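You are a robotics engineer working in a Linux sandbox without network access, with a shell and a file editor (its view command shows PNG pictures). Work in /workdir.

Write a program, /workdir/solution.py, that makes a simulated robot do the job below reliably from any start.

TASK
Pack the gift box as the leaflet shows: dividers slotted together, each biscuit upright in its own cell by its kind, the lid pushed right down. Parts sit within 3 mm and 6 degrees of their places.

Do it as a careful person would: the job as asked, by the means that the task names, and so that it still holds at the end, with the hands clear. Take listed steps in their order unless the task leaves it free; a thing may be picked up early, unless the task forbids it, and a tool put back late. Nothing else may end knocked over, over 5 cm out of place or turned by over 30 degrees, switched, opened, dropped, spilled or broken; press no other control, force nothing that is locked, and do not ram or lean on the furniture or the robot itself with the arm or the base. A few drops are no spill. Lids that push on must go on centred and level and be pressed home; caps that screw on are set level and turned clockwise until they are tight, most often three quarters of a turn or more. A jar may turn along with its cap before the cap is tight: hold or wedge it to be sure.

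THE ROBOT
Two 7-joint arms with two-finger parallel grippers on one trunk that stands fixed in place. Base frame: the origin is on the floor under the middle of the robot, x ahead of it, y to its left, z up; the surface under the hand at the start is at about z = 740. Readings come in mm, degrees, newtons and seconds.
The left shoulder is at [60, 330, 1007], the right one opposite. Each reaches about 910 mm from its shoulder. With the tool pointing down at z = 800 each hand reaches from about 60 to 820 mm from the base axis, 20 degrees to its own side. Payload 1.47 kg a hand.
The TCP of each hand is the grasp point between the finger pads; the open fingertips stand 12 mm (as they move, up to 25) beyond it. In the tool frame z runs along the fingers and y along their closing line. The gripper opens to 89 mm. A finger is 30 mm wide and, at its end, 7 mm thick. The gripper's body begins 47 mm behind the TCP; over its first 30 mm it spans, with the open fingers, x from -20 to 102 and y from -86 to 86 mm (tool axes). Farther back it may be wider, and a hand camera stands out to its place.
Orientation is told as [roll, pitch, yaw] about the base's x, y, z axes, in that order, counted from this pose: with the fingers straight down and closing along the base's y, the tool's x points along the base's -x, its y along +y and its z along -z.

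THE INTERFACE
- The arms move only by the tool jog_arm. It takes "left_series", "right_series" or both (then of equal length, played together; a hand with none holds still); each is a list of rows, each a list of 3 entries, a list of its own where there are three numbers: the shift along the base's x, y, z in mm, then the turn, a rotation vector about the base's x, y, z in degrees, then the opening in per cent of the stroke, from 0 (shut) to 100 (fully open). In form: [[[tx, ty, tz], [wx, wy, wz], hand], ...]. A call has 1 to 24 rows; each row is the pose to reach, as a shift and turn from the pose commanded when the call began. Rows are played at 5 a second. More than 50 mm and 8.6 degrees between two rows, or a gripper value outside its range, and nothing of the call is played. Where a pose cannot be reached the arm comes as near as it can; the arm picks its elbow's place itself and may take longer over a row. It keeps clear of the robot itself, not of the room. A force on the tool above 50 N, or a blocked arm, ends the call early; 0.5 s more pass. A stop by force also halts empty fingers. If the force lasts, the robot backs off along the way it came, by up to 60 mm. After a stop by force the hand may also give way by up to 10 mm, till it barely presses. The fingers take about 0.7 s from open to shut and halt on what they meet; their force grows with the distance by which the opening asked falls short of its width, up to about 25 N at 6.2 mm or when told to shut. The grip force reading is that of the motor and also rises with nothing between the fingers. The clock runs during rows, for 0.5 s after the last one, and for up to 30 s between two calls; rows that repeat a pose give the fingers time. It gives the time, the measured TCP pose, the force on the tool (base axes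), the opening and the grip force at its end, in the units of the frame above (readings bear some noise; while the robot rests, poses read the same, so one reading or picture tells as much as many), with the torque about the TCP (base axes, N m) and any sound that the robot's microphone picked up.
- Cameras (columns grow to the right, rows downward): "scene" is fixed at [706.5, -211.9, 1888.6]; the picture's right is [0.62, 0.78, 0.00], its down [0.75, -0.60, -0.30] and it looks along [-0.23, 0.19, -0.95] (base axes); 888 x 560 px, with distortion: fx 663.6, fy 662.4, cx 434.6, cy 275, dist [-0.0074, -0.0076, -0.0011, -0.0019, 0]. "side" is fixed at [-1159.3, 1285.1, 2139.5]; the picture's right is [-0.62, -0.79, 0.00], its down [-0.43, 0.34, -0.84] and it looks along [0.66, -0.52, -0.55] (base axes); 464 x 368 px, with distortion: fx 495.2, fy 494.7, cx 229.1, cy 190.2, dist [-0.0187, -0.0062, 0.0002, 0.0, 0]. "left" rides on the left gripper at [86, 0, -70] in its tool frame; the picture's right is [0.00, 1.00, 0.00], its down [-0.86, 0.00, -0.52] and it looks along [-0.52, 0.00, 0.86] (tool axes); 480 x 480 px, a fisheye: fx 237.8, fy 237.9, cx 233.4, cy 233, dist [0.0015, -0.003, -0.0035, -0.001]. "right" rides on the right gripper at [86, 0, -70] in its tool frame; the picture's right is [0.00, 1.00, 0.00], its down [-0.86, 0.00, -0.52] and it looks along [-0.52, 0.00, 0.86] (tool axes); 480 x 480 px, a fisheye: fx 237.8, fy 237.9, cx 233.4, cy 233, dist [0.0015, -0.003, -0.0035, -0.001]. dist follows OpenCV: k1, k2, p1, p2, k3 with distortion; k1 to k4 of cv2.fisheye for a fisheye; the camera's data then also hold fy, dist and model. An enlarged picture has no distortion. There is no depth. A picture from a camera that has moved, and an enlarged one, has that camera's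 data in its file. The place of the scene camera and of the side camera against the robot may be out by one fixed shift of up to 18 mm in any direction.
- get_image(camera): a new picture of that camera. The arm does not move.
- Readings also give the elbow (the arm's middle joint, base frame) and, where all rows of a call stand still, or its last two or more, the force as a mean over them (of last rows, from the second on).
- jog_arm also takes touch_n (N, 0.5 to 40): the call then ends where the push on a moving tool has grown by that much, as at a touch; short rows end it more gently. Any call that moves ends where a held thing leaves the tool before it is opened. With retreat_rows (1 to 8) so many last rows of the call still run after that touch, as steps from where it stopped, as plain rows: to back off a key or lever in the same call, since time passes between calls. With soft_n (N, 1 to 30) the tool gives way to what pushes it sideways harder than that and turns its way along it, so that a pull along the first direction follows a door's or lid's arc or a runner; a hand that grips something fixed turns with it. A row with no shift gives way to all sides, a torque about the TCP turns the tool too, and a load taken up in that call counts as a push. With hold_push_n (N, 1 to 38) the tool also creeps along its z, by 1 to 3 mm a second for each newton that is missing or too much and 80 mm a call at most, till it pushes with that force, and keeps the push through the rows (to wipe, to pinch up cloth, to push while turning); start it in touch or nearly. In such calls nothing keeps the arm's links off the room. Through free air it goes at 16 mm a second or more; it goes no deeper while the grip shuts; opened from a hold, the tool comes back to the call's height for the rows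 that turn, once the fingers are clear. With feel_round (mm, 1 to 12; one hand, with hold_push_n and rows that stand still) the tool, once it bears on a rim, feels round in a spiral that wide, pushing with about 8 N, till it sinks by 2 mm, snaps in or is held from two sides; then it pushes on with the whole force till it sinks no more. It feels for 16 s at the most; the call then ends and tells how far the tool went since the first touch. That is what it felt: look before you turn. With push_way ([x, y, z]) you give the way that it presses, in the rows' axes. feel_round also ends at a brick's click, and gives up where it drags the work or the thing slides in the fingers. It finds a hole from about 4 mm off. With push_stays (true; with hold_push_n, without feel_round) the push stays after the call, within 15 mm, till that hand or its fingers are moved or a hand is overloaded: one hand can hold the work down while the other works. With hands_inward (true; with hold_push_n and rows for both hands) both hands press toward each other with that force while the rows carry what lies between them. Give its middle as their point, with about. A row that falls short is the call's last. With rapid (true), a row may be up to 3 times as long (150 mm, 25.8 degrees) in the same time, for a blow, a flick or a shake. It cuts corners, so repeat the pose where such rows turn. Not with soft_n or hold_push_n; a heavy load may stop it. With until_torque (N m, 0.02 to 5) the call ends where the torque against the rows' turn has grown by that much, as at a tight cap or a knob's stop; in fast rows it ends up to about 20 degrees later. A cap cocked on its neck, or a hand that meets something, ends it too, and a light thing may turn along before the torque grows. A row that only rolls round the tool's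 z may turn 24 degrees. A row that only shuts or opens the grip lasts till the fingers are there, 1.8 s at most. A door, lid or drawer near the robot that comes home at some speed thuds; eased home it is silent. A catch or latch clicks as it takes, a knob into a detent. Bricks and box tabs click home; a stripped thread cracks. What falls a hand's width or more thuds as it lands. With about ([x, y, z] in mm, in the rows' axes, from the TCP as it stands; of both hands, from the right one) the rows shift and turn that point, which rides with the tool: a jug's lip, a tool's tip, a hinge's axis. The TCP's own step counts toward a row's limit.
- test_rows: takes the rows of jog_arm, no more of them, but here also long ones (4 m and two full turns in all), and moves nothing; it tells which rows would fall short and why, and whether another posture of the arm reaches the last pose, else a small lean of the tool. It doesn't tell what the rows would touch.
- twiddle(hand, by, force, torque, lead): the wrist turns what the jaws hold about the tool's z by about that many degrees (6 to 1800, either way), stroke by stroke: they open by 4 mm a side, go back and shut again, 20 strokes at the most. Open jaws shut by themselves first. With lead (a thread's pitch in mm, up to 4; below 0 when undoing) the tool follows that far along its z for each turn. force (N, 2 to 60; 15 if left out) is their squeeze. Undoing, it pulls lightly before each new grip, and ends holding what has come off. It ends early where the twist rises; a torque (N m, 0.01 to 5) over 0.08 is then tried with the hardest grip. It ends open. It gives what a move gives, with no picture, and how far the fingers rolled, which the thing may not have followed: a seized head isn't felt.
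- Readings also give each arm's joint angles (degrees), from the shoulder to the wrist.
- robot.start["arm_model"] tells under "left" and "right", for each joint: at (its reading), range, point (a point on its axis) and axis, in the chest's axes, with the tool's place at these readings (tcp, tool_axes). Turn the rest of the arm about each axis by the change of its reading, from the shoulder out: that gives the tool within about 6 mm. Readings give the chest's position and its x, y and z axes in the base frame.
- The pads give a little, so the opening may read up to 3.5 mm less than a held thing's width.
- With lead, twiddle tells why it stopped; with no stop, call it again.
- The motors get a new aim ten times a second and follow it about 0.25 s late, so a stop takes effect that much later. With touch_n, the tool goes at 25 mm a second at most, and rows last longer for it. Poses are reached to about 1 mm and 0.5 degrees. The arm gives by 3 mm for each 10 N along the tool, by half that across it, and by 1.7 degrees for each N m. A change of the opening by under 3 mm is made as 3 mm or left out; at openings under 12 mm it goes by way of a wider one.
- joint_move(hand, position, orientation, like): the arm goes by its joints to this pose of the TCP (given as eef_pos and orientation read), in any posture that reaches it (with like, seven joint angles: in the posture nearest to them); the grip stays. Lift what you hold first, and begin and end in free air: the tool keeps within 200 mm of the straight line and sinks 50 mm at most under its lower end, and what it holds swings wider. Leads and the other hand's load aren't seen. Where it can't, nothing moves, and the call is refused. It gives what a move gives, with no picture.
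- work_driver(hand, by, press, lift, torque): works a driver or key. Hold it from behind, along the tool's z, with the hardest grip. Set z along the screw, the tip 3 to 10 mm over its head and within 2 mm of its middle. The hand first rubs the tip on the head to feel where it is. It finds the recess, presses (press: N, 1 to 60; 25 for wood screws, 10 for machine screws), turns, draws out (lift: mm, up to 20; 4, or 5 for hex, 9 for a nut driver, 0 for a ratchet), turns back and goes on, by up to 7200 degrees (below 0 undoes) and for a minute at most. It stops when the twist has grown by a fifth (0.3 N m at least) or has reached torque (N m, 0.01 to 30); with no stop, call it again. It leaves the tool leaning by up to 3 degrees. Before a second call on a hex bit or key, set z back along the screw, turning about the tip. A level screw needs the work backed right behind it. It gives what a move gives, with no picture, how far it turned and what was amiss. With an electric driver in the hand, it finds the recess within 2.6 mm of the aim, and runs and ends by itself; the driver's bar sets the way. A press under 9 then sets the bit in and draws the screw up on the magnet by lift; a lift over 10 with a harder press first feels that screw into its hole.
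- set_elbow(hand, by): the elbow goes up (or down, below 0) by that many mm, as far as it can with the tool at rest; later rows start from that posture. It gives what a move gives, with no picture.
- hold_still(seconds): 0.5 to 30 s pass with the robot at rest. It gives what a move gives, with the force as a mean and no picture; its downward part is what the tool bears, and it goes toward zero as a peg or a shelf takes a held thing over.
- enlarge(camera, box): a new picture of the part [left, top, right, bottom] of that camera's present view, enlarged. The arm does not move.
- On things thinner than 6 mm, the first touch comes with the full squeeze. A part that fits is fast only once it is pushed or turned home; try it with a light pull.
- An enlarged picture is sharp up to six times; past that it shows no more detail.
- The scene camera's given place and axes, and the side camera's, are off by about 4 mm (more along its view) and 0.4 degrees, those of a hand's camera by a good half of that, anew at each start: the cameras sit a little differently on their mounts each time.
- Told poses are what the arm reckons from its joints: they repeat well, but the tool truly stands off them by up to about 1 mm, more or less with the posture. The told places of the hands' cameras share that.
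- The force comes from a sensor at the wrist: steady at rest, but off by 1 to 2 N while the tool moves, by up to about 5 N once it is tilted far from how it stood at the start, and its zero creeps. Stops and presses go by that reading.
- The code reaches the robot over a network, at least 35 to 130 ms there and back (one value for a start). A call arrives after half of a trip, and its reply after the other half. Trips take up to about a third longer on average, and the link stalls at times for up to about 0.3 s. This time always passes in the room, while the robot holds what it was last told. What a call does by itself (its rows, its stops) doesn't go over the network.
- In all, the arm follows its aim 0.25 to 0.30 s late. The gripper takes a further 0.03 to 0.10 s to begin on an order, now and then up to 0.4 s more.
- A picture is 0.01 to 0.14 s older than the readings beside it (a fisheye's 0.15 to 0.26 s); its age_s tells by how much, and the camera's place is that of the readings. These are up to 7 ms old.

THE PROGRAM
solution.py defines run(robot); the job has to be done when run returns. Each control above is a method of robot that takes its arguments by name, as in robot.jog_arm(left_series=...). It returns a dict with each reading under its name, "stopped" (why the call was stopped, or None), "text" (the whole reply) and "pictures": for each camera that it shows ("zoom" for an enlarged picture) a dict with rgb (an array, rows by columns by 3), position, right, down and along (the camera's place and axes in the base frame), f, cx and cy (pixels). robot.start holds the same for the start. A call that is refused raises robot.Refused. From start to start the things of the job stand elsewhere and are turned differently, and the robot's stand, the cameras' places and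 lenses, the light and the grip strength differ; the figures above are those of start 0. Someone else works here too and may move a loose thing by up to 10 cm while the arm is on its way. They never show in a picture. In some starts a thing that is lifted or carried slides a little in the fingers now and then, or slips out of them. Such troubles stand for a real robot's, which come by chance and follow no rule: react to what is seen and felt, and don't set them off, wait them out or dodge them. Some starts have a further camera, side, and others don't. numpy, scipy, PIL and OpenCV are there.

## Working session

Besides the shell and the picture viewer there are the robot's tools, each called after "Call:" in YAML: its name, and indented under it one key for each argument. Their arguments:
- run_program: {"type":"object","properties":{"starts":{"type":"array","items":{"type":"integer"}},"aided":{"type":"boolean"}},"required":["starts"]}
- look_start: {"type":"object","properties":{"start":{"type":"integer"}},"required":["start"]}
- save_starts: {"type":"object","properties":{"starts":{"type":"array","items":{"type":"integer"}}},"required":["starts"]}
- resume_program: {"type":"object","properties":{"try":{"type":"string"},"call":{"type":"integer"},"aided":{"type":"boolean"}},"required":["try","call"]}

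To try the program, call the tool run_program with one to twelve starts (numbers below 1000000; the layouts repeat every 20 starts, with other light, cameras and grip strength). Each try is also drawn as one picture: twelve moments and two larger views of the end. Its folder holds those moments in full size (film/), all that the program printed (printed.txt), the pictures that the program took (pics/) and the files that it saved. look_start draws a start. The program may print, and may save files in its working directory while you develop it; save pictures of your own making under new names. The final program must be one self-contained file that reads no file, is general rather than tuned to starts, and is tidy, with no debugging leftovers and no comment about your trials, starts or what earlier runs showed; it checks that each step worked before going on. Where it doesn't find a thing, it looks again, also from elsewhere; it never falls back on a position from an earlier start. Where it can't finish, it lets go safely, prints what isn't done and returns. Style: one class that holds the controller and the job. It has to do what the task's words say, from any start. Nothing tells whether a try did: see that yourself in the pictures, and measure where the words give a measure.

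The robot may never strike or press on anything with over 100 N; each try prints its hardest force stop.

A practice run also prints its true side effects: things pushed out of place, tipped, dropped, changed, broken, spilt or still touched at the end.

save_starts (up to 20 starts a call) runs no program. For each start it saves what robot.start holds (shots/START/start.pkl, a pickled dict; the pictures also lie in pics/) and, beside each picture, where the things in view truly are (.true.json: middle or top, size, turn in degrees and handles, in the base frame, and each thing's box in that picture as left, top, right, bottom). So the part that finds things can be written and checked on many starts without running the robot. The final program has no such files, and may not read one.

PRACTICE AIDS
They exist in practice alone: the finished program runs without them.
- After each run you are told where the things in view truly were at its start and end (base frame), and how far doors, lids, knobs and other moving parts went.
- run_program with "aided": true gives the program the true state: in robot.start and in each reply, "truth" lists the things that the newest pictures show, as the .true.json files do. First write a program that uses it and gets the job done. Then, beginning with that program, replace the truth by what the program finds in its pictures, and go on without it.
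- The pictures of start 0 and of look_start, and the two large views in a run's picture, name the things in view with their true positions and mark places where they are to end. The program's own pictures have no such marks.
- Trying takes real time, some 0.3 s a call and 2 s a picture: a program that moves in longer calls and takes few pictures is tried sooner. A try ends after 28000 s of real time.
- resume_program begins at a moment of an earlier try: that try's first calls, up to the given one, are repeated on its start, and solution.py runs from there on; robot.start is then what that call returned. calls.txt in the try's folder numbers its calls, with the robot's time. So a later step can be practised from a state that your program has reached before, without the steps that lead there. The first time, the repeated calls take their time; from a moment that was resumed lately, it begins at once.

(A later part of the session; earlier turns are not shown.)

```bash
cd /workdir; ls; wc -l src/* dev/*; cat dev/build.sh; cat src/a_geometry.py
```

```text
__pycache__
dev
pics
runs
shots
solution.py
src
start0
v
  130 src/a_geometry.py
   72 src/b_pictures.py
  236 src/c_shapes.py
  106 src/d_biscuits.py
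  419 src/g_packer.py
   59 dev/ba_box.py
   39 dev/ba_lid.py
   45 dev/base.py
   77 dev/base2.py
    5 dev/build.sh
   89 dev/collect_tail.py
   30 dev/lab.py
   15 dev/mont.py
    5 dev/mounts.pkl
    8 dev/pk.py
   19 dev/rect.py
   19 dev/t1.py
   24 dev/t2.py
   10 dev/t3.py
   13 dev/t4.py
   65 dev/tail.py
   54 dev/vis0.py
 1539 total
#!/bin/bash
# build.sh final | dev [extra file]
cd /workdir
if [ "$1" = final ]; then cat src/[a-z]_*.py > solution.py; else cat src/[a-z]_*.py dev/tail.py $2 > solution.py; fi
python3 -m py_compile solution.py && wc -l solution.py
"""Packs the biscuit gift box: dividers, biscuits, lid. Lengths are in mm, angles in degrees."""
from types import SimpleNamespace

import cv2
import numpy as np
from scipy.optimize import least_squares
from scipy.spatial.transform import Rotation

# The robot.
SIDE = {'left': 1, 'right': -1}
OTHER = {'left': 'right', 'right': 'left'}
STROKE = 88.8
TOOL_DOWN = np.diag([-1.0, 1.0, -1.0])
CAMERA_PLACE = (86, 0, -70)
CAMERA_AXES = np.column_stack([[0, 1, 0], [-0.8561, 0, -0.5168], [-0.5168, 0, 0.8561]])
UP = np.array([0.0, 0.0, 1.0])

# The work.
TABLE = 740.0
TRAY = TABLE + 10
BOX = np.array([106.0, 80.5, 42.0])  # half length, half width, height
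WALL = 3.0
FLOOR = TABLE + 4
RIM = TABLE + BOX[2]
LID = np.array([110.3, 84.8, 23.0])
WINDOW = np.array([93.15, 67.65])
DIVIDER_HEIGHT = 24.0
DIVIDER_THICKNESS = 3.0
LONG, SHORT = 204.0, 153.0
BISCUIT_HALF_HEIGHT = 16.0
LEAFLET, LEAFLET_LEAN = (425, 300), 28

# The leaflet, in its order and in the box's frame. Dividers: length, x, y, turn.
DIVIDERS = [(LONG, 0, 25.5, 0), (LONG, 0, -25.5, 0),
            (SHORT, 0, 0, 90), (SHORT, 51, 0, 90), (SHORT, -51, 0, 90)]
CELLS = {'chocolate': [(76.5, 51), (76.5, -51), (-76.5, 51), (-76.5, -51)],
         'vanilla': [(76.5, 0), (-76.5, 0), (25.5, 51), (-25.5, -51)],
         'pistachio': [(-25.5, 51), (25.5, -51), (25.5, 0), (-25.5, 0)]}


# ---------------------------------------------------------------- geometry

def pose(place=(0, 0, 0), axes=np.eye(3)):
    result = np.eye(4)
    result[:3, :3], result[:3, 3] = axes, place
    return result


def twist(x=0, y=0, z=0, about_x=0, about_y=0, about_z=0):
    """A shift and a turn (rotation vector) as a pose."""
    return pose((x, y, z), Rotation.from_rotvec([about_x, about_y, about_z], degrees=True).as_matrix())


def level(x, y, z, yaw=0):
    return twist(x, y, z, 0, 0, yaw)


def downward(x, y, z, yaw):
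    """The pose of a tool that points straight down."""
    return level(x, y, z, yaw) @ pose(axes=TOOL_DOWN)


def inverse(frame):
    return pose(-frame[:3, :3].T @ frame[:3, 3], frame[:3, :3].T)


def apply(frame, points):
    return np.asarray(points, float) @ frame[:3, :3].T + frame[:3, 3]


def raised(frame, by):
    return level(0, 0, by) @ frame


def unit(vectors):
    vectors = np.asarray(vectors, float)
    return vectors / (np.linalg.norm(vectors, axis=-1, keepdims=True) + 1e-12)


def wrap(angle, period=360):
    return (angle + period / 2) % period - period / 2


def heading(frame):
    """The yaw of a frame, told by its y axis."""
    return np.degrees(np.arctan2(-frame[0, 1], frame[1, 1]))


def turn_between(start, end):
    return Rotation.from_matrix(end[:3, :3] @ start[:3, :3].T).as_rotvec(degrees=True)


def angle_between(a, b):
    return np.degrees(np.arccos(np.clip(unit(a) @ unit(b), -1, 1)))


def apart(a, b):
    """The distance between two points, seen from above."""
    return np.hypot(a[0] - b[0], a[1] - b[1])


def azimuth(hand, place):
    return np.degrees(np.arctan2(place[1] - 330 * SIDE[hand], place[0] - 60))


def wrist_angle(hand, place, yaw):
    """The last joint's angle when the tool points down and the elbow is up."""
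    return wrap(SIDE[hand] * (180 + yaw - azimuth(hand, place)))


def sweep(hand, start, goal, wrist_now, step):
    """Poses on the straight way to a goal; they spin the way that keeps the wrist off its stop."""
    wrist = wrist_angle(hand, goal[:3, 3], heading(goal)) - wrist_now
    swing = azimuth(hand, goal[:3, 3]) - azimuth(hand, start[:3, 3]) + SIDE[hand] * wrist
    spin = swing + wrap(heading(goal) - heading(start) - swing)
    spun = level(0, 0, 0, spin) @ start
    lean = spun[:3, :3].T @ turn_between(spun, goal)
    shift = goal[:3, 3] - start[:3, 3]
    count = int(max(np.linalg.norm(shift) / step, (abs(spin) + np.linalg.norm(lean)) / 8.3)) + 1
    return [pose(start[:3, 3] + shift * share, (level(0, 0, 0, spin * share) @ start @ twist(0, 0, 0, *lean * share))[:3, :3])
            for share in np.arange(1, count + 1) / count]


def looking(eye, at, yaw):
    """The tool pose that puts the hand's camera at eye and aims it at a point."""
    along = unit(np.subtract(at, eye))
    right = level(0, 0, 0, yaw)[:3, 1]
    right = unit(right - along * (right @ along))
    camera = pose(eye, np.column_stack([right, np.cross(along, right), along]))
    return camera @ inverse(pose(CAMERA_PLACE, CAMERA_AXES))
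```

```bash
cd /workdir; cat src/g_packer.py
```

```text
# ---------------------------------------------------------------- the job

CARRY = 842.0  # the TCP's height at which a held part clears all that lies about
HIGH = 1060.0  # the TCP's height for looking round, above the leaflet
STATIONS = {'left': [(470, 300, 90), (600, 400, 60), (340, 420, 110), (500, 120, 90), (680, 260, 60)],
            'right': [(420, -270, -90), (540, -330, -90), (480, 20, -90), (330, -380, -110), (330, -120, -60)]}
DIVIDER_GRIP = pose((0, 0, 35), TOOL_DOWN)  # the tool in the frame of the part that it holds
LID_GRIP = pose((0, 0, 51), TOOL_DOWN)
BISCUIT_GRIP = 27.5  # the TCP's height over a biscuit's middle
SEATED = FLOOR + BISCUIT_HALF_HEIGHT


class Packer:
    """Drives the two arms through the job, one arm at a time."""

    def __init__(self, robot):
        self.robot = robot
        self.now = robot.start
        self.opening = {hand: STROKE for hand in SIDE}
        self.mount = {hand: np.eye(4) for hand in SIDE}
        self.box = None
        self.leaflet = np.zeros((0, 3))
        self.things = []  # the loose biscuits last seen, as (kind, place)
        self.ground = []  # places known to be on the table
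        self.to_do = ['dividers', 'biscuits', 'lid']

    def pack(self):
        try:
            self.get_ready()
            for step in (self.pack_dividers, self.pack_biscuits, self.pack_lid):
                step()
                self.to_do.pop(0)
        except (RuntimeError, self.robot.Refused) as trouble:
            print(f'Not done: {", ".join(self.to_do)} ({trouble}).')
        for hand in SIDE:
            self.park(hand)

    # ------------------------------------------------------------ moving

    def tool(self, hand):
        turn = Rotation.from_euler('xyz', self.now[hand + '_orientation'], degrees=True)
        return pose(self.now[hand + '_eef_pos'], turn.as_matrix() @ TOOL_DOWN)

    def width(self, hand):
        return self.now[hand + '_grip_width']

    def holds(self, hand):
        return self.opening[hand] == 0 and self.width(hand) > 1.2

    def play(self, hand, poses, **options):
        """Runs the tool through these poses; False if it was stopped on the way."""
        start = self.tool(hand)
        for first in range(0, len(poses), 24):
            batch = poses[first:first + 24]
            rows = [[(goal[:3, 3] - start[:3, 3]).tolist(), turn_between(start, goal).tolist(),
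                     100 * self.opening[hand] / STROKE] for goal in batch]
            self.now = self.robot.jog_arm(**{hand + '_series': rows}, **options)
            if self.now['stopped']:
                return False
            start = batch[-1]
        return True

    def way(self, hand, goal, step=45):
        return sweep(hand, self.tool(hand), goal, self.now[hand + '_joint angles'][6], step)

    def move(self, hand, goal, step=45, **options):
        return self.play(hand, self.way(hand, goal, step) + [goal], **options)

    def feel(self, hand, goal, force=4):
        """Moves slowly; False if it touched something on the way."""
        return self.move(hand, goal, 4, touch_n=force)

    def grip(self, hand, opening):
        self.opening[hand] = opening
        self.play(hand, [self.tool(hand)])

    def rise(self, hand, height=CARRY):
        below = height - self.tool(hand)[2, 3]
        return below < 3 or self.move(hand, raised(self.tool(hand), below), 25)

    def travel(self, hand, goal):
        """Goes to a pose over the things on the table and round the leaflet. False if its load fell."""
        loaded = self.holds(hand)
        if self.tool(OTHER[hand])[1, 3] * SIDE[OTHER[hand]] < 330 or self.tool(OTHER[hand])[2, 3] < 980:
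            self.park(OTHER[hand])
        for _ in range(3):
            if self.rise(hand, min(CARRY, goal[2, 3])) and all(self.move(hand, stop) for stop in self.stops(hand, goal)):
                break
            if loaded and not self.holds(hand):
                return False
            self.rise(hand, self.tool(hand)[2, 3] + 40)
        if np.linalg.norm(self.tool(hand)[:3, 3] - goal[:3, 3]) > 6:
            raise RuntimeError(f'the {hand} hand cannot get to {goal[:3, 3].round()}')
        return self.holds(hand) or not loaded

    def stops(self, hand, goal):
        gaps = [clearance(stop, 60, self.leaflet) for stop in [self.tool(hand)] + self.way(hand, goal, 25)]
        if min(gaps) >= min(25, gaps[0] - 1, gaps[-1] - 1):
            return [goal]
        front = self.leaflet[:, 0].min() - 110
        return [level(min(front - stop[0, 3], 0), 0, 0) @ stop for stop in (self.tool(hand), goal)] + [goal]

    def park(self, hand):
        self.rise(hand)
        for stop in self.stops(hand, downward(360, 400 * SIDE[hand], 1020, 90 * SIDE[hand])):
            self.move(hand, stop)

    def straighten(self, hand):
        """Brings an arm, however it stands, into the posture with the elbow up."""
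        side = SIDE[hand]
        for x, y, z, yaw in ((400, 350, 1020, 90), (450, 330, 1060, 60), (400, 400, 1060, 130)):
            place = [x, y * side, z]
            like = [-side * azimuth(hand, place), -20, 0, 125, 0, 75, wrist_angle(hand, place, yaw * side)]
            try:
                self.now = self.robot.joint_move(hand=hand, position=place, orientation=[0, 0, yaw * side], like=like)
                return
            except self.robot.Refused:
                continue

    def easiest(self, hand, poses, opening, obstacles=()):
        """Of these tool poses the one that keeps clear of things, spares the wrist and turns it least."""
        points = np.vstack([self.leaflet, *obstacles])

        def cost(tool):
            wrist = wrist_angle(hand, tool[:3, 3], heading(tool))
            return (10 * max(abs(wrist) - 155, 0) + abs(wrist - self.now[hand + '_joint angles'][6]) / 60
                    - min(clearance(tool, opening, points), 14) - min(clearance(tool, opening, self.leaflet), 40) / 5)

        return min(poses, key=cost)

    def either_way(self, hand, frame, grip):
        """A part's frame, or that turned by half a turn, whichever the hand can better hold it in."""
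        return self.easiest(hand, [frame @ level(0, 0, 0, turn) @ grip for turn in (0, 180)], 30) @ inverse(grip)

    # ------------------------------------------------------------ looking

    def look(self, hand):
        picture = self.robot.get_image(camera=hand)['pictures'][hand]
        return make_view(picture, self.tool(hand), self.width(hand), self.mount[hand])

    def look_round(self, hand):
        """Views of the table from above, one after the other."""
        for x, y, yaw in STATIONS[hand]:
            self.travel(hand, downward(x, y, HIGH, yaw) @ twist(-CAMERA_PLACE[0]))
            yield self.look(hand)

    def get_ready(self):
        views = []
        for hand in ('right', 'left'):
            self.straighten(hand)
        for hand, y in (('left', 230), ('right', 40)):
            self.travel(hand, downward(500, y, HIGH, 90 * SIDE[hand]) @ twist(-CAMERA_PLACE[0]))
            views.append(self.look(hand))
        self.find_box('right', views[-1])
        leaflet = seek_leaflet(views, self.box)
        if leaflet is not None:
            self.leaflet = leaflet
        for hand in ('left', 'right'):
            self.calibrate(hand)

    def find_box(self, hand, view, load=None):
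        """Finds the box in this view or, if it isn't there, from higher up and from elsewhere."""
        for x, y in ((None, None), (480, 40), (480, -130), (480, 200), (350, 40), (600, 40)):
            if x is not None:
                self.travel(hand, downward(x, y, HIGH, 90 * SIDE[hand]) @ twist(-CAMERA_PLACE[0]))
                view = self.look(hand)
                if load is not None:
                    hide_lid(view, view.tool @ load)
            box = seek_frame(view, lid=False)
            if box is not None:
                self.box = level(box[0, 3], box[1, 3], TABLE, heading(box))
                return
        raise RuntimeError('the box is not to be seen')

    def see_box(self, hand, view, load=None):
        """Measures the box anew. False if it has been moved, and had to be found again."""
        box = fit_shape([view], BOX_SHAPE, self.box, (10, 10, 0, 0, 0, 5))
        if box is None:
            self.find_box(hand, view, load)
            return False
        moved = apart(box[:3, 3], self.box[:3, 3]) > 5
        self.box = box
        return not moved

    def calibrate(self, hand):
        """Measures how the camera sits on the hand, by spinning it over the box at two heights."""
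        for _ in range(4):
            x, y = self.box[:2, 3]
            views = []
            for wrist, height in ((-135, 960), (-45, 865), (45, 960), (135, 865)):
                self.travel(hand, downward(x, y, height, azimuth(hand, (x, y)) + 180 + SIDE[hand] * wrist))
                views.append(self.look(hand))
            mount, box, share = fit_mount(views, self.box)
            if share > 0.6:
                self.mount[hand], self.box = mount, box
                return
            self.find_box(hand, views[-1])
        raise RuntimeError(f'the {hand} camera cannot be measured')

    # ------------------------------------------------------------ dividers

    def pack_dividers(self):
        for length, x, y, turn in DIVIDERS:
            slot = level(x, y, FLOOR - TABLE, turn)
            for _ in range(6):
                held = self.fetch_divider('right', length)
                if held is not None and self.insert_divider('right', length, held, slot):
                    break
            else:
                raise RuntimeError('a divider does not go in')

    def fetch_divider(self, hand, length):
        """Takes a divider of this length; returns its frame in the tool's, or None."""
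        self.grip(hand, 50)
        for view in self.look_round(hand):
            strips = [frame for kind, _, frame in seek_strips(view, TRAY + DIVIDER_HEIGHT)
                      if kind == length and not within(self.box, BOX, frame[:3, 3])]
            for strip in sorted(strips, key=lambda frame: apart(frame[:3, 3], view.eye)):
                frame = fit_shape([view], divider_shape(length), raised(strip, -DIVIDER_HEIGHT), (10, 10, 0, 0, 0, 5))
                if frame is not None:
                    return self.take_divider(hand, length, frame)
        raise RuntimeError('a divider is not to be seen')

    def take_divider(self, hand, length, frame):
        form = divider_shape(length)
        frame = self.either_way(hand, frame, DIVIDER_GRIP)
        self.opening[hand] = 20
        self.travel(hand, raised(frame @ DIVIDER_GRIP, 45))
        frame = fit_shape([self.look(hand)], form, frame, (10, 10, 0, 0, 0, 5))
        if frame is None:
            return None
        if self.move(hand, raised(frame @ DIVIDER_GRIP, 22)) and self.feel(hand, frame @ DIVIDER_GRIP):
            self.grip(hand, 0)
        if not self.holds(hand) or self.width(hand) > 5:
            self.grip(hand, 20)
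            return None
        held = inverse(self.tool(hand)) @ frame
        held = pose((held[0, 3], 0, held[2, 3]), TOOL_DOWN)
        return held if self.rise(hand) and self.holds(hand) else None

    def insert_divider(self, hand, length, held, slot):
        """Puts a held divider into its slot in the box and makes sure that it is there."""
        form = divider_shape(length)
        for _ in range(8):
            goal = self.either_way(hand, self.box @ slot, inverse(held))
            turned = inverse(self.box) @ goal
            if not self.travel(hand, raised(goal, BOX[2] + 12) @ inverse(held)):
                return False
            view = self.look(hand)
            if not self.see_box(hand, view):
                continue
            frame = fit_shape([view], form, view.tool @ held, (3, 0.5, 0.5, 0, 0.2, 0.3))
            if frame is not None:
                held = inverse(view.tool) @ frame
            goal = self.box @ turned
            if self.lower_divider(hand, length, held, goal):
                self.grip(hand, 16)
                self.rise(hand)
                return self.divider_sits(self.look(hand), length, goal)
            if not self.holds(hand):
                return False
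        raise RuntimeError('a divider does not go in')

    def lower_divider(self, hand, length, held, goal):
        """Dips one end under the rim first, sets it near the wall and then brings the rest down level."""
        rim, dip = RIM - FLOOR, np.degrees(8 / length)
        stages = [(-2, rim + 9, dip), (-2, rim + 5, dip), (-2, rim + 1, dip), (0.7, rim, dip), (0.7, rim - 3, dip / 2),
                  (0.5, rim - 7, 0)] + [(0, height, 0) for height in np.arange(rim - 11, -5, -3.5)]
        self.play(hand, [goal @ twist(x, 0, z, 0, pitch) @ inverse(held) for x, z, pitch in stages], touch_n=5)
        if not self.holds(hand) or (self.tool(hand) @ held)[2, 3] > FLOOR + 3:
            return False
        self.feel(hand, raised(self.tool(hand), -3), 5)
        return True

    def divider_sits(self, view, length, goal):
        frame = fit_shape([view], divider_shape(length), goal, (2, 2, 2, 0, 0, 1), (4, 2))
        return frame is not None and np.abs(apply(inverse(goal), frame[:3, 3])).max() < 3

    # ------------------------------------------------------------ biscuits

    def pack_biscuits(self):
        for kind, cells in CELLS.items():
            for cell in cells:
                for _ in range(6):
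                    biscuit = self.find_biscuit('left', kind)
                    held = biscuit and self.take_biscuit('left', biscuit)
                    if held is not None and self.place_biscuit('left', kind, held, cell):
                        break

    def find_biscuit(self, hand, kind):
        self.grip(hand, 58)
        for view in self.look_round(hand):
            self.things = [thing for thing in seek_biscuits(view) if not within(self.box, BOX, thing[1], 5)
                           and np.linalg.norm(self.leaflet - thing[1], axis=1).min(initial=1000) > 20]
            for place in sorted((place for sort, place in self.things if sort == kind), key=lambda p: apart(p, view.eye)):
                rough = fit_biscuit([view], kind, place - 4 * UP, UP, np.diag([4, 4, 0]), 0, 5)
                if rough.score > 0.3:
                    return self.measure_biscuit(hand, kind, rough.place)
        raise RuntimeError(f'a {kind} biscuit is not to be seen')

    def obstacles(self, place):
        """Points on the box and on the biscuits other than the one at this place."""
        others = [other for _, other in self.things if apart(other, place) > 25]
        return [rim_points(self.box, BOX, (20, BOX[2]))] + [other + np.pad(AROUND[::2] * 21, ((0, 0), (0, 1))) for other in others]

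    def grips(self, place):
        return [downward(*place + BISCUIT_GRIP * UP, yaw) for yaw in range(0, 360, 10)]

    def measure_biscuit(self, hand, kind, place):
        """Looks at a biscuit from two sides; the hand ends over it, turned as it will take it."""
        grip = self.easiest(hand, self.grips(place), 58, self.obstacles(place))
        hovers = [raised(other, 40) for other in self.grips(place) if abs(wrap(heading(other) - heading(grip))) > 65]
        views = []
        for hover in (self.easiest(hand, hovers, 58), raised(grip, 40)):
            self.travel(hand, hover)
            views.append(self.look(hand))
        biscuit = fit_biscuit(views, kind, place, UP, np.diag([4, 4, 6]), 0)
        biscuit.yaw = heading(grip)
        return biscuit if biscuit.score > 0.35 else None

    def take_biscuit(self, hand, biscuit):
        grip = downward(*biscuit.place + BISCUIT_GRIP * UP, biscuit.yaw)
        if self.move(hand, raised(grip, 22)) and self.feel(hand, grip):
            self.grip(hand, 0)
        if not self.holds(hand) or self.width(hand) < 33:
            self.grip(hand, 58)
            return None
        held = apply(inverse(self.tool(hand)), biscuit.place) * [1, 0, 1]
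        self.look(hand)
        return held if self.rise(hand) and self.holds(hand) else None

    def place_biscuit(self, hand, kind, held, cell):
        at_end, at_side = abs(cell[0]) > 60, abs(cell[1]) > 30
        turns = (0, 90, 180, 270) if at_end == at_side else (0, 180) if at_end else (90, 270)
        tips = (RIM if at_end and at_side else FLOOR + DIVIDER_HEIGHT) + 1.5
        height = tips + fingertip(self.width(hand))
        for _ in range(6):
            x, y, _ = apply(self.box, (*cell, 0))
            goal = self.easiest(hand, [downward(x, y, height, heading(self.box) + turn) for turn in turns], 50)
            turned = inverse(self.box) @ goal
            if not self.travel(hand, raised(goal, CARRY - height)):
                return False
            view = self.look(hand)
            if not self.see_box(hand, view):
                continue
            seen = fit_biscuit([view], kind, apply(view.tool, held), UP, np.outer([2, 0, 0], view.tool[:3, 0]), 0, 5)
            goal = self.box @ turned @ twist(-apply(inverse(view.tool), seen.place)[0])
            if self.move(hand, raised(goal, 826 - height)) and self.feel(hand, goal):
                self.grip(hand, 47)
                self.rise(hand, 900)
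                self.look(hand)
                return True
            if not self.holds(hand):
                return False
        raise RuntimeError(f'a {kind} biscuit does not go in')

    # ------------------------------------------------------------ lid

    def pack_lid(self):
        for _ in range(5):
            held = self.fetch_lid('right')
            if held is not None and self.put_lid_on('right', held):
                return
        raise RuntimeError('the lid does not go on')

    def fetch_lid(self, hand):
        self.grip(hand, 40)
        for view in self.look_round(hand):
            lid = seek_frame(view, lid=True)
            if lid is not None:
                break
        else:
            raise RuntimeError('the lid is not to be seen')
        lid = self.either_way(hand, lid, LID_GRIP)
        views = []
        for over in (raised(lid @ LID_GRIP, 110) @ twist(-60), raised(lid @ LID_GRIP, 40)):
            self.travel(hand, over)
            views.append(self.look(hand))
        lid = fit_shape(views, LID_SHAPE, lid, (10, 10, 5, 1, 1, 5))
        if lid is None:
            return None
        if self.move(hand, raised(lid @ LID_GRIP, 22)) and self.feel(hand, lid @ LID_GRIP):
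            self.grip(hand, 0)
        if not self.holds(hand) or not 12 < self.width(hand) < 24:
            self.grip(hand, 40)
            return None
        held = inverse(self.tool(hand)) @ lid
        return held if self.rise(hand, CARRY + 15) and self.holds(hand) else None

    def put_lid_on(self, hand, held):
        for _ in range(6):
            view = self.look(hand)
            lid = fit_shape([view], LID_SHAPE, view.tool @ held, (3, 1, 3, 0.3, 2, 1))
            if lid is not None:
                held = inverse(view.tool) @ lid
            goal = self.either_way(hand, self.box @ level(0, 0, BOX[2] + 3.4 - LID[2]), inverse(held))
            turned = inverse(self.box) @ goal
            if not self.travel(hand, raised(goal, 90) @ inverse(held)):
                return False
            view = self.look(hand)
            hide_lid(view, view.tool @ held)
            if not self.see_box(hand, view, held):
                continue
            goal = self.box @ turned
            self.move(hand, raised(goal, 27) @ inverse(held), 20)
            self.feel(hand, raised(goal, -4) @ inverse(held), 5)
            if (self.tool(hand) @ held)[2, 3] < goal[2, 3] + 3:
                self.feel(hand, raised(self.tool(hand), -8), 12)
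                self.grip(hand, 40)
                self.rise(hand, 900)
                self.look(hand)
                return True
        return False


def run(robot):
    Packer(robot).pack()
```

```bash
cd /workdir; cat src/b_pictures.py src/c_shapes.py src/d_biscuits.py
```

```text
# ---------------------------------------------------------------- pictures

def fingertip(opening):
    """How far the fingertips stand beyond the TCP."""
    return np.interp(opening, [0, 22, 42, 53, 67, 89], [24.4, 25.1, 23.8, 22.4, 19.4, 12.2])


def make_view(picture, tool, opening, mount):
    """A hand camera's picture with its geometry; mount corrects the camera's told pose."""
    axes = Rotation.from_matrix(np.column_stack([picture['right'], picture['down'], picture['along']]))
    told = pose(picture['position'], axes.as_matrix())
    view = SimpleNamespace(told=told, camera=told @ mount, tool=tool, opening=opening,
                           rgb=cv2.GaussianBlur(picture['rgb'].astype(np.float32), (0, 0), 0.6),
                           focal=np.array([picture['f'], picture['fy']]),
                           centre=np.array([picture['cx'], picture['cy']]), lens=picture['dist'])
    view.eye = view.camera[:3, 3]
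    free = np.zeros(view.rgb.shape[:2], np.uint8)
    cv2.circle(free, tuple(np.int32(view.centre)), 250, 1, -1)
    free[int(view.centre[1]) + 130:] = 0
    tip, half = fingertip(opening), opening / 2
    for side in (1, -1):
        for part in (((tip, 8), (tip - 38, 13)), ((tip - 36, 22), (-47, max(22, 58 - half)))):
            corners = [(x, side * (half + y), z) for x in (-15, 16) for z, thick in part for y in (0, thick)]
            cv2.fillConvexPoly(free, cv2.convexHull(np.int32(project(view, apply(tool, corners)) + 0.5)), 0)
    view.free = free.astype(np.float32)
    return view


def lens_factor(view, angle):
    return np.polyval([*view.lens[::-1], 1], angle ** 2)


def project(view, points):
    local = apply(inverse(view.camera), points)
    radius = np.linalg.norm(local[..., :2], axis=-1) + 1e-9
    angle = np.minimum(np.arctan2(radius, local[..., 2]), 1.35)
    return local[..., :2] * (angle * lens_factor(view, angle) / radius)[..., None] * view.focal + view.centre


def sight(view, pixels):
    """The unit rays through these pixels, in the base frame."""
    flat = (pixels - view.centre) / view.focal
    angle = bent = np.linalg.norm(flat, axis=-1) + 1e-12
    for _ in range(4):
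        angle = bent / lens_factor(view, angle)
    local = np.concatenate([flat * (np.sin(angle) / bent)[..., None], np.cos(angle)[..., None]], -1)
    return local @ view.camera[:3, :3].T


def sample(image, pixels):
    pixels = np.asarray(pixels, np.float32)
    values = cv2.remap(image, pixels.reshape(-1, pixels.shape[-2], 2), None, cv2.INTER_LINEAR)
    return values.reshape(pixels.shape[:-1] + image.shape[2:])


def colours(rgb):
    """Brightness, warmth (blue to red) and tint (green to magenta), all as logarithms.

    Shade and the light's colour move the first two, but hardly the tint."""
    red, green, blue = np.moveaxis(np.log(rgb + 6), -1, 0)
    return np.stack([(red + green + blue) / 3, red - blue, red + blue - 2 * green], -1)


def plan(view, height, middle, reach, grain):
    """The picture laid out on a level plane: its points, their colours and which are seen."""
    steps = np.arange(-reach, reach + grain / 2, grain)
    x, y = np.meshgrid(middle[0] + steps, middle[1] + steps)
    points = np.dstack([x, y, np.full_like(x, height)])
    pixels = project(view, points)
    return points, colours(sample(view.rgb, pixels)), sample(view.free, pixels) > 0.99


# ---------------------------------------------------------------- box, lid, dividers, leaflet

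def shape(half_length, half_width, profile, tint):
    """An oblong thing; profile lists its side's corners as (inset, height), tint is +1 for magenta, -1 for yellow."""
    return SimpleNamespace(half=(half_length, half_width), profile=profile, tint=tint)


BOX_SHAPE = shape(*BOX[:2], [(0, 0), (0, BOX[2] - 1.7), (1, BOX[2])], 1)
LID_SHAPE = shape(*LID[:2], [(0, 0), (0, LID[2])], 1)


def divider_shape(length, standing=True):
    width, height = (DIVIDER_THICKNESS, DIVIDER_HEIGHT)[::1 if standing else -1]
    return shape(length / 2, width / 2, [(0, 0), (0, height)], -1)


def outline(form, eye):
    """Points on a shape's silhouette, each with the way along it and the way out, in the shape's frame."""
    points, along, outward = [], [], []
    for axis in (0, 1):
        out, way = np.eye(3)[axis], np.eye(3)[1 - axis]
        reach = max(form.half[1 - axis] - 7, 0.4)
        for sign in (1, -1):
            inset, height = max(form.profile,
                                key=lambda p: (form.half[axis] - p[0] - sign * eye[axis]) / (eye[2] - p[1]))
            for step in np.linspace(-reach, reach, max(int(reach / 1.5), 5)):
                points.append(sign * out * (form.half[axis] - inset) + way * step + UP * height)
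                along.append(way)
                outward.append(sign * out)
    return np.array(points), np.array(along), np.array(outward)


def trace(view, form, frame, reach):
    """Seeks the step in tint within reach pixels of each point of a shape's silhouette."""
    points, along, outward = outline(form, apply(inverse(frame), view.eye))
    pixels = project(view, apply(frame, points))
    tangent = unit(project(view, apply(frame, points + along)) - pixels)
    normal = tangent[:, ::-1] * [-1, 1]
    normal *= np.sign(np.sum((project(view, apply(frame, points + outward)) - pixels) * normal, 1))[:, None]
    steps = np.arange(-reach - 2, reach + 2.01, 0.25)
    lines = pixels[:, None] + normal[:, None] * steps[:, None]
    rgb = np.mean([sample(view.rgb, lines + tangent[:, None] * side) for side in (-0.6, 0, 0.6)], 0)
    tint = form.tint * colours(rgb)[..., 2]
    ink = form.tint * rgb @ [1, -2, 1]
    steps, drop, slope = steps[8:-8], tint[:, 2:-14] - tint[:, 14:-2], ink[:, 5:-11] - ink[:, 11:-5]
    coarse = np.argmax(drop * (1 - 0.4 * (steps / reach) ** 2), 1)
    fine = np.argmax(np.where(np.abs(steps - steps[coarse, None]) <= 1.5, slope, 0), 1).clip(2, len(steps) - 3)
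    index = np.arange(len(points))
    before, peak, after = (slope[index, fine + k] for k in (-2, 0, 2))
    offset = steps[fine] + 0.5 * np.clip(0.5 * (before - after) / np.minimum(before - 2 * peak + after, -1e-6), -1, 1)
    seen = np.min([sample(view.free, pixels + normal * k) for k in (-2, 0, 2.5)], 0) > 0.5
    found = seen & (drop[index, coarse] > (0.25 if form.tint > 0 else 0.12)) & (peak >= np.maximum(before, after))
    return SimpleNamespace(points=points[found], along=along[found], outward=outward[found], seen=outward[seen],
                           rays=sight(view, pixels + normal * offset[:, None])[found] @ view.camera[:3, :3])


def misfit(edges, camera, frame):
    """By how many pixels the traced edges miss the shape."""
    local = inverse(camera) @ frame
    planes = unit(np.cross(apply(local, edges.points), edges.along @ local[:3, :3].T))
    return 238 * np.sum(planes * edges.rays, 1)


def side_shares(traces, errors):
    """For each side (+x, -x, +y, -y) of a fitted shape: how many points are in sight and how many fit."""
    sides = np.array([[1, 0, 0], [-1, 0, 0], [0, 1, 0], [0, -1, 0]]).T
    seen = np.vstack([t.seen for t in traces])
    fitting = np.vstack([t.outward for t in traces])[np.abs(errors) < 1.2]
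    return np.sum(seen @ sides > 0.5, 0), np.sum(fitting @ sides > 0.5, 0)


def fit_shape(views, form, frame, spread, reaches=(8, 4, 2)):
    """Fits a shape to its edges. spread tells how far it may be off in each of its own six freedoms.

    Returns its frame, or None where the pictures don't bear it out."""
    spread = np.array(spread, float)
    free = np.flatnonzero(spread)
    change = np.zeros(6)

    def errors(values):
        change[free] = values
        moved = frame @ twist(*change)
        return np.concatenate([misfit(t, v.camera, moved) for t, v in zip(traces, views)] + [values / spread[free]])

    for reach in reaches:
        traces = [trace(view, form, frame @ twist(*change), reach) for view in views]
        result = least_squares(errors, change[free], loss='soft_l1' if reach > 2 else 'cauchy', f_scale=0.5)
        change[free] = result.x
    seen, fitting = side_shares(traces, result.fun[:-len(free)])
    if fitting.sum() < 0.5 * seen.sum() or fitting[:2].sum() < max(2, 0.3 * seen[:2].sum()) or fitting[2:].sum() < 15:
        return None
    return frame @ twist(*change)


def fit_mount(views, box):
    """Finds how the camera sits on the hand from views of the box; returns that, the box and the misfit."""
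    values = np.zeros(9)

    def unpack(x):
        return twist(*x[:6]), box @ level(x[6], x[7], 0, x[8])

    def errors(x):
        mount, frame = unpack(x)
        return np.concatenate([misfit(t, v.told @ mount, frame) for t, v in zip(traces, views)]
                              + [x[:3] / 2, x[3:6] / 0.1])

    for reach in (9, 4, 2):
        mount, frame = unpack(values)
        for view in views:
            view.camera = view.told @ mount
        traces = [trace(view, BOX_SHAPE, frame, reach) for view in views]
        values = least_squares(errors, values, loss='soft_l1', f_scale=0.3).x
    mount, frame = unpack(values)
    share = min(np.sum(np.abs(misfit(t, v.told @ mount, frame)) < 1) / max(len(t.seen), 1) for t, v in zip(traces, views))
    return mount, frame, share


def ramp(values, low, high):
    return np.clip((values - low) / (high - low), 0, 1)


def seek_frame(view, lid):
    """Finds the box, or the lid, which looks like it but has a ribbon, anywhere in a view."""
    form, base = (LID_SHAPE, TRAY) if lid else (BOX_SHAPE, TABLE)
    top, band, grain = form.profile[-1][1], 16 if lid else 4, 3
    magenta = 0
    for height, weight in ((top - 1, 0.6), (top - 6 if lid else 8, 0.4)):
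        points, colour, seen = plan(view, base + height, view.eye, 450, grain)
        magenta = magenta + weight * np.where(seen, ramp(colour[..., 2], 0.15, 0.5), 0.4)
    x, y = np.meshgrid(*[np.arange(-48, 49) * grain] * 2)
    candidates = []
    for yaw in range(0, 180, 3):
        local = apply(level(0, 0, 0, -yaw), np.dstack([x, y, 0 * x]))
        ring = np.abs(np.max(np.abs(local[..., :2]) - form.half, -1) + band / 2) < band / 2
        score = cv2.matchTemplate(np.float32(magenta), np.float32(ring / ring.sum()), cv2.TM_CCORR)
        for _ in range(2):
            _, best, _, (column, row) = cv2.minMaxLoc(score)
            candidates.append((best, *points[row + 48, column + 48, :2], yaw))
            cv2.circle(score, (column, row), 40, 0, -1)
    tried = []
    for best, x, y, yaw in sorted(candidates, reverse=True):
        if best < 0.55 or len(tried) == 5:
            break
        if any(apart((x, y), other) < 12 and abs(wrap(yaw - other[2], 180)) < 5 for other in tried):
            continue
        tried.append((x, y, yaw))
        frame = fit_shape([view], form, level(x, y, base, yaw), (20, 20, 3, lid, lid, 10))
        if frame is not None and ribboned(view, form, frame) == lid:
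            return frame
    return None


def ribboned(view, form, frame):
    """Whether a ribbon crosses the middle of the long sides; None where they are out of sight."""
    spots = [(x, side * (form.half[1] - 2), form.profile[-1][1]) for side in (1, -1) for x in (-4, 0, 4)]
    pixels = project(view, apply(frame, spots))
    tints = colours(sample(view.rgb, pixels))[sample(view.free, pixels) > 0.5, 2]
    return bool(np.median(tints) < 0.1) if len(tints) else None


def within(frame, half, points, margin=0):
    """Which points lie over an oblong."""
    return np.all(np.abs(apply(inverse(frame), points)[..., :2]) < np.add(half[:2], margin), -1)


def blobs(mask, points, least):
    """The points of each patch of a plan that has at least so many of them."""
    count, labels, stats, _ = cv2.connectedComponentsWithStats(np.uint8(mask))
    return [points[labels == k] for k in range(1, count) if stats[k, cv2.CC_STAT_AREA] >= least]


def seek_strips(view, height):
    """Yellow strips as long as a divider: their length, their width and their frame at that height."""
    points, colour, seen = plan(view, height, view.eye, 330, 1.5)
    strips = []
    for patch in blobs(seen & (colour[..., 2] < -0.14), points, 150):
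        (x, y), (length, width), yaw = cv2.minAreaRect(np.float32(patch[:, :2]))
        if width > length:
            length, width, yaw = width, length, yaw + 90
        for kind in (LONG, SHORT):
            if abs(length / kind - 1) < 0.13 and width < 36:
                strips.append((kind, width, level(x, y, height, yaw)))
    return strips


def seek_leaflet(views, box):
    """Points all over the leaflet, which leans back from the longest near edge of the largest white patch."""
    paper = False
    for view in views:
        points, colour, seen = plan(view, TABLE + 1, box[:3, 3], 560, 3)
        wood = np.median(colour[seen & within(box, BOX, points, 60) & ~within(box, BOX, points, 20)], 0)
        white = colour[..., 0] - wood[0] - 0.6 * (colour[..., 1] - wood[1])
        paper = paper | (seen & (white > 0.55) & (np.abs(colour[..., 2]) < 0.2))
    paper &= ~within(box, BOX, points, 3) & (points[..., 0] > box[0, 3])
    paper = cv2.morphologyEx(np.uint8(paper), cv2.MORPH_OPEN, np.ones((3, 3)))
    patches = blobs(cv2.morphologyEx(paper, cv2.MORPH_CLOSE, np.ones((3, 3))), points, 1500)
    if not patches:
        return None
    hull = cv2.approxPolyDP(cv2.convexHull(np.float32(max(patches, key=len)[:, :2])), 7, True)[:, 0]
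    start, end = max(zip(hull, np.roll(hull, -1, 0)), key=lambda edge: edge[0][1] - edge[1][1])
    left_end = level(*start, TABLE, np.degrees(np.arctan2(*(start - end))) * -1)
    across, up = np.meshgrid(np.arange(0, LEAFLET[0] + 1, 12), np.arange(0, LEAFLET[1] + 1, 12))
    lean = np.radians(LEAFLET_LEAN)
    return apply(left_end, np.dstack([up * np.sin(lean), -across, up * np.cos(lean)])).reshape(-1, 3)


def hide_lid(view, lid):
    """Takes what a lid's frame and ribbon cover out of a view; its window stays."""
    rows, columns = np.indices(view.free.shape)
    rays = sight(view, np.dstack([columns, rows])) @ lid[:3, :3]
    eye = apply(inverse(lid), view.eye)
    top, bottom = (np.abs(eye + rays * (height - eye[2]) / np.minimum(rays[..., 2:], -1e-3))[..., :2]
                   for height in (LID[2], 0))
    window = np.all(top < WINDOW - 2, -1) & (top[..., 0] > 11) & np.all(bottom < LID[:2] - 6, -1)
    beside = np.any(top > LID[:2] + 2, -1) & np.any(bottom > LID[:2] + 2, -1)
    view.free *= window | beside


def rim_points(frame, half, heights):
    """Points round an oblong at these heights."""
    points = [(a, b) for a in np.linspace(-1, 1, 27) for b in (-1, 1)]
    points += [point[::-1] for point in points]
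    return apply(frame, [(a * half[0], b * half[1], z) for a, b in points for z in heights])


def clearance(tool, opening, points):
    """The gap between a hand and the nearest of these points."""
    local = apply(inverse(tool), points)
    local[:, 1] = np.abs(local[:, 1])
    tip, half = fingertip(opening), opening / 2
    blocks = np.array([[(-15, half - 10, tip - 45), (15, half + 12, tip)], [(-20, 0, -47), (20, half + 28, tip - 38)],
                       [(-40, 0, -130), (108, 62, -47)], [(-55, 0, -330), (55, 55, -130)]])
    gaps = np.maximum(blocks[:, 0] - local[:, None], local[:, None] - blocks[:, 1])
    return np.linalg.norm(np.maximum(gaps, 0), axis=-1).min(initial=1000)


# ---------------------------------------------------------------- biscuits

# A biscuit as rings (radius, height over its middle): the iced top and the paper cup.
ICING = np.array([(19.4, -1.2), (19.5, 4.5), (18.2, 8.2), (14.8, 12.2), (8, 15.2), (0, 16)])
CUP = np.array([(17, -16), (20.6, -1.5)])
AROUND = np.column_stack([f(np.linspace(0, 2 * np.pi, 32, endpoint=False)) for f in (np.cos, np.sin)])
CONTRAST = np.array([2.0, 2.5, 3.5])  # the weights of brightness, warmth and tint
PATCH, PATCH_GRAIN = 60, 0.5


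def likeness(colour, kind):
    """How well colours suit a kind's icing, the icing of any kind (None) or the paper 'cup', from 0 to 1."""
    warmth, tint = colour[..., 1], colour[..., 2]
    if kind is None:
        return np.max([likeness(colour, other) for other in CELLS], 0)
    if kind == 'cup':
        return ramp(warmth, 0.5, 0.25) * ramp(np.abs(tint), 0.25, 0.12) * ramp(colour[..., 0], 3.6, 4.2)
    if kind == 'pistachio':
        return ramp(tint, -0.4, -0.65)
    if kind == 'vanilla':
        return ramp(tint, -0.06, -0.16) * ramp(tint, -0.7, -0.55)
    return ramp(tint, 0.04, 0.12) * ramp(tint, 0.55, 0.4) * ramp(warmth, 0, 0.25)


def seek_biscuits(view, height=TRAY + 18):
    """Round patches of a biscuit's size and colour: (kind, place); the kind is None where only the cup shows."""
    grain = 2
    points, colour, seen = plan(view, height, view.eye, 420, grain)
    smooth, inside = (cv2.GaussianBlur(colour, (0, 0), size / grain) for size in (2, 6))
    rings = [np.roll(smooth, tuple(np.int32(way * 28 / grain)), (0, 1)) for way in AROUND[::2]]
    contrasts = np.sort([np.linalg.norm((inside - ring) * CONTRAST, axis=-1).clip(0, 1.5) for ring in rings], 0)
    score = cv2.GaussianBlur(np.float32(contrasts[:8].mean(0)), (0, 0), 2)
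    darker = np.median([ring[..., 0] for ring in rings], 0) - inside[..., 0]
    whole = cv2.erode(np.uint8(seen), cv2.getStructuringElement(cv2.MORPH_ELLIPSE, (19, 19))) > 0
    found = []
    for row, column in np.argwhere((score > 0.45) & (score == cv2.dilate(score, np.ones((17, 17)))) & whole):
        core = smooth[row - 5:row + 6, column - 5:column + 6]
        likes = {kind: likeness(core, kind).mean() for kind in CELLS}
        likes[None] = likeness(core, 'cup').mean() * (darker[row, column] < -0.25)
        likes['chocolate'] *= darker[row, column] > -0.35
        kind = max(likes, key=likes.get)
        if likes[kind] > 0.4:
            found.append((kind, points[row, column]))
    return found


def face_on(view, place, kind):
    """The part of a view round a place, as if seen face on."""
    toward = unit(view.eye - place)
    across = unit(np.cross(toward, view.camera[:3, 1]))
    frame = pose(place, np.column_stack([across, np.cross(toward, across), toward]))
    x, y = np.meshgrid(*[np.arange(-PATCH, PATCH, PATCH_GRAIN)] * 2)
    pixels = project(view, apply(frame, np.dstack([x, y, 0 * x])))
    colour = colours(cv2.GaussianBlur(sample(view.rgb, pixels), (0, 0), 0.8))
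    smooth = cv2.GaussianBlur(colour, (0, 0), 1.5)
    return SimpleNamespace(frame=frame, distance=np.linalg.norm(view.eye - place), free=sample(view.free, pixels),
                           colour=np.float32(colour * CONTRAST),
                           likes=[np.float32(likeness(smooth, part)) for part in (kind, 'cup')])


def silhouette(patch, rings, places, axes):
    """The outline of a stack of rings in a patch, for many poses at once: poses by directions by 2."""
    places, axes = apply(inverse(patch.frame), places), axes @ patch.frame[:3, :3]
    ways = np.column_stack([AROUND, np.zeros(len(AROUND))])
    radial = unit(ways - (axes @ ways.T)[..., None] * axes[:, None])
    points = (places[:, None, None] + rings[:, 1:] * axes[:, None, None] + rings[:, :1] * radial[:, :, None])
    flat = points[..., :2] * patch.distance / (patch.distance - points[..., 2:])
    outermost = np.argmax(np.einsum('pkri,ki->pkr', flat, AROUND), -1)
    return np.take_along_axis(flat, outermost[..., None, None], 2)[:, :, 0]


def evidence(patch, places, axes):
    """How well a patch bears out each of many poses of a biscuit; about 1 for a true one."""
    def read(image, points):
        return sample(image, (points + PATCH) / PATCH_GRAIN)

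    outlines = [silhouette(patch, rings, places, axes) for rings in (ICING, CUP)]
    facing = axes @ patch.frame[:3, 2]
    total = 0
    for own, other, like, in_front in zip(outlines, outlines[::-1], patch.likes, (facing > 0, facing <= 0)):
        beyond = np.max(own @ AROUND.T - np.sum(other * AROUND, -1)[:, None], -1)
        shown = np.where(in_front[:, None], 1, ramp(beyond, 0.5, 2.5)) * read(patch.free, own)
        step = np.linalg.norm(read(patch.colour, own - AROUND * 1.1) - read(patch.colour, own + AROUND * 1.1), axis=-1)
        inner, outer = read(like, own - AROUND * 3.5), read(like, own + AROUND * 3.5)
        worth = np.tanh(step) * (0.4 + 0.6 * inner) + 0.25 * (inner - outer) - 0.25
        total = total + np.mean(shown * worth, 1) * np.where(in_front, 1, 0.6)
    return total


def fit_biscuit(views, kind, place, axis, spread, sway, rounds=10):
    """Searches round a pose; spread (3 by 3) scales the random shifts, sway the random turns of the axis."""
    patches = [face_on(view, place, kind) for view in views]
    random = np.random.default_rng(0)
    middle = np.concatenate([place, axis])
    scatter = np.block([[np.asarray(spread), np.zeros((3, 3))], [np.zeros((3, 3)), np.radians(sway) * np.eye(3)]])
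    steps = random.standard_normal((300, 6)) @ scatter
    for _ in range(rounds):
        tries = middle + steps
        tries[:, 3:] = unit(tries[:, 3:])
        scores = np.mean([evidence(patch, tries[:, :3], tries[:, 3:]) for patch in patches], 0)
        best = tries[np.argsort(-scores)[:20]]
        steps = random.standard_normal((150, 20)) @ (best - (middle + best.mean(0)) / 2) / np.sqrt(20)
        middle = best.mean(0)
    return SimpleNamespace(kind=kind, place=middle[:3], axis=unit(middle[3:]), score=scores.max())
```

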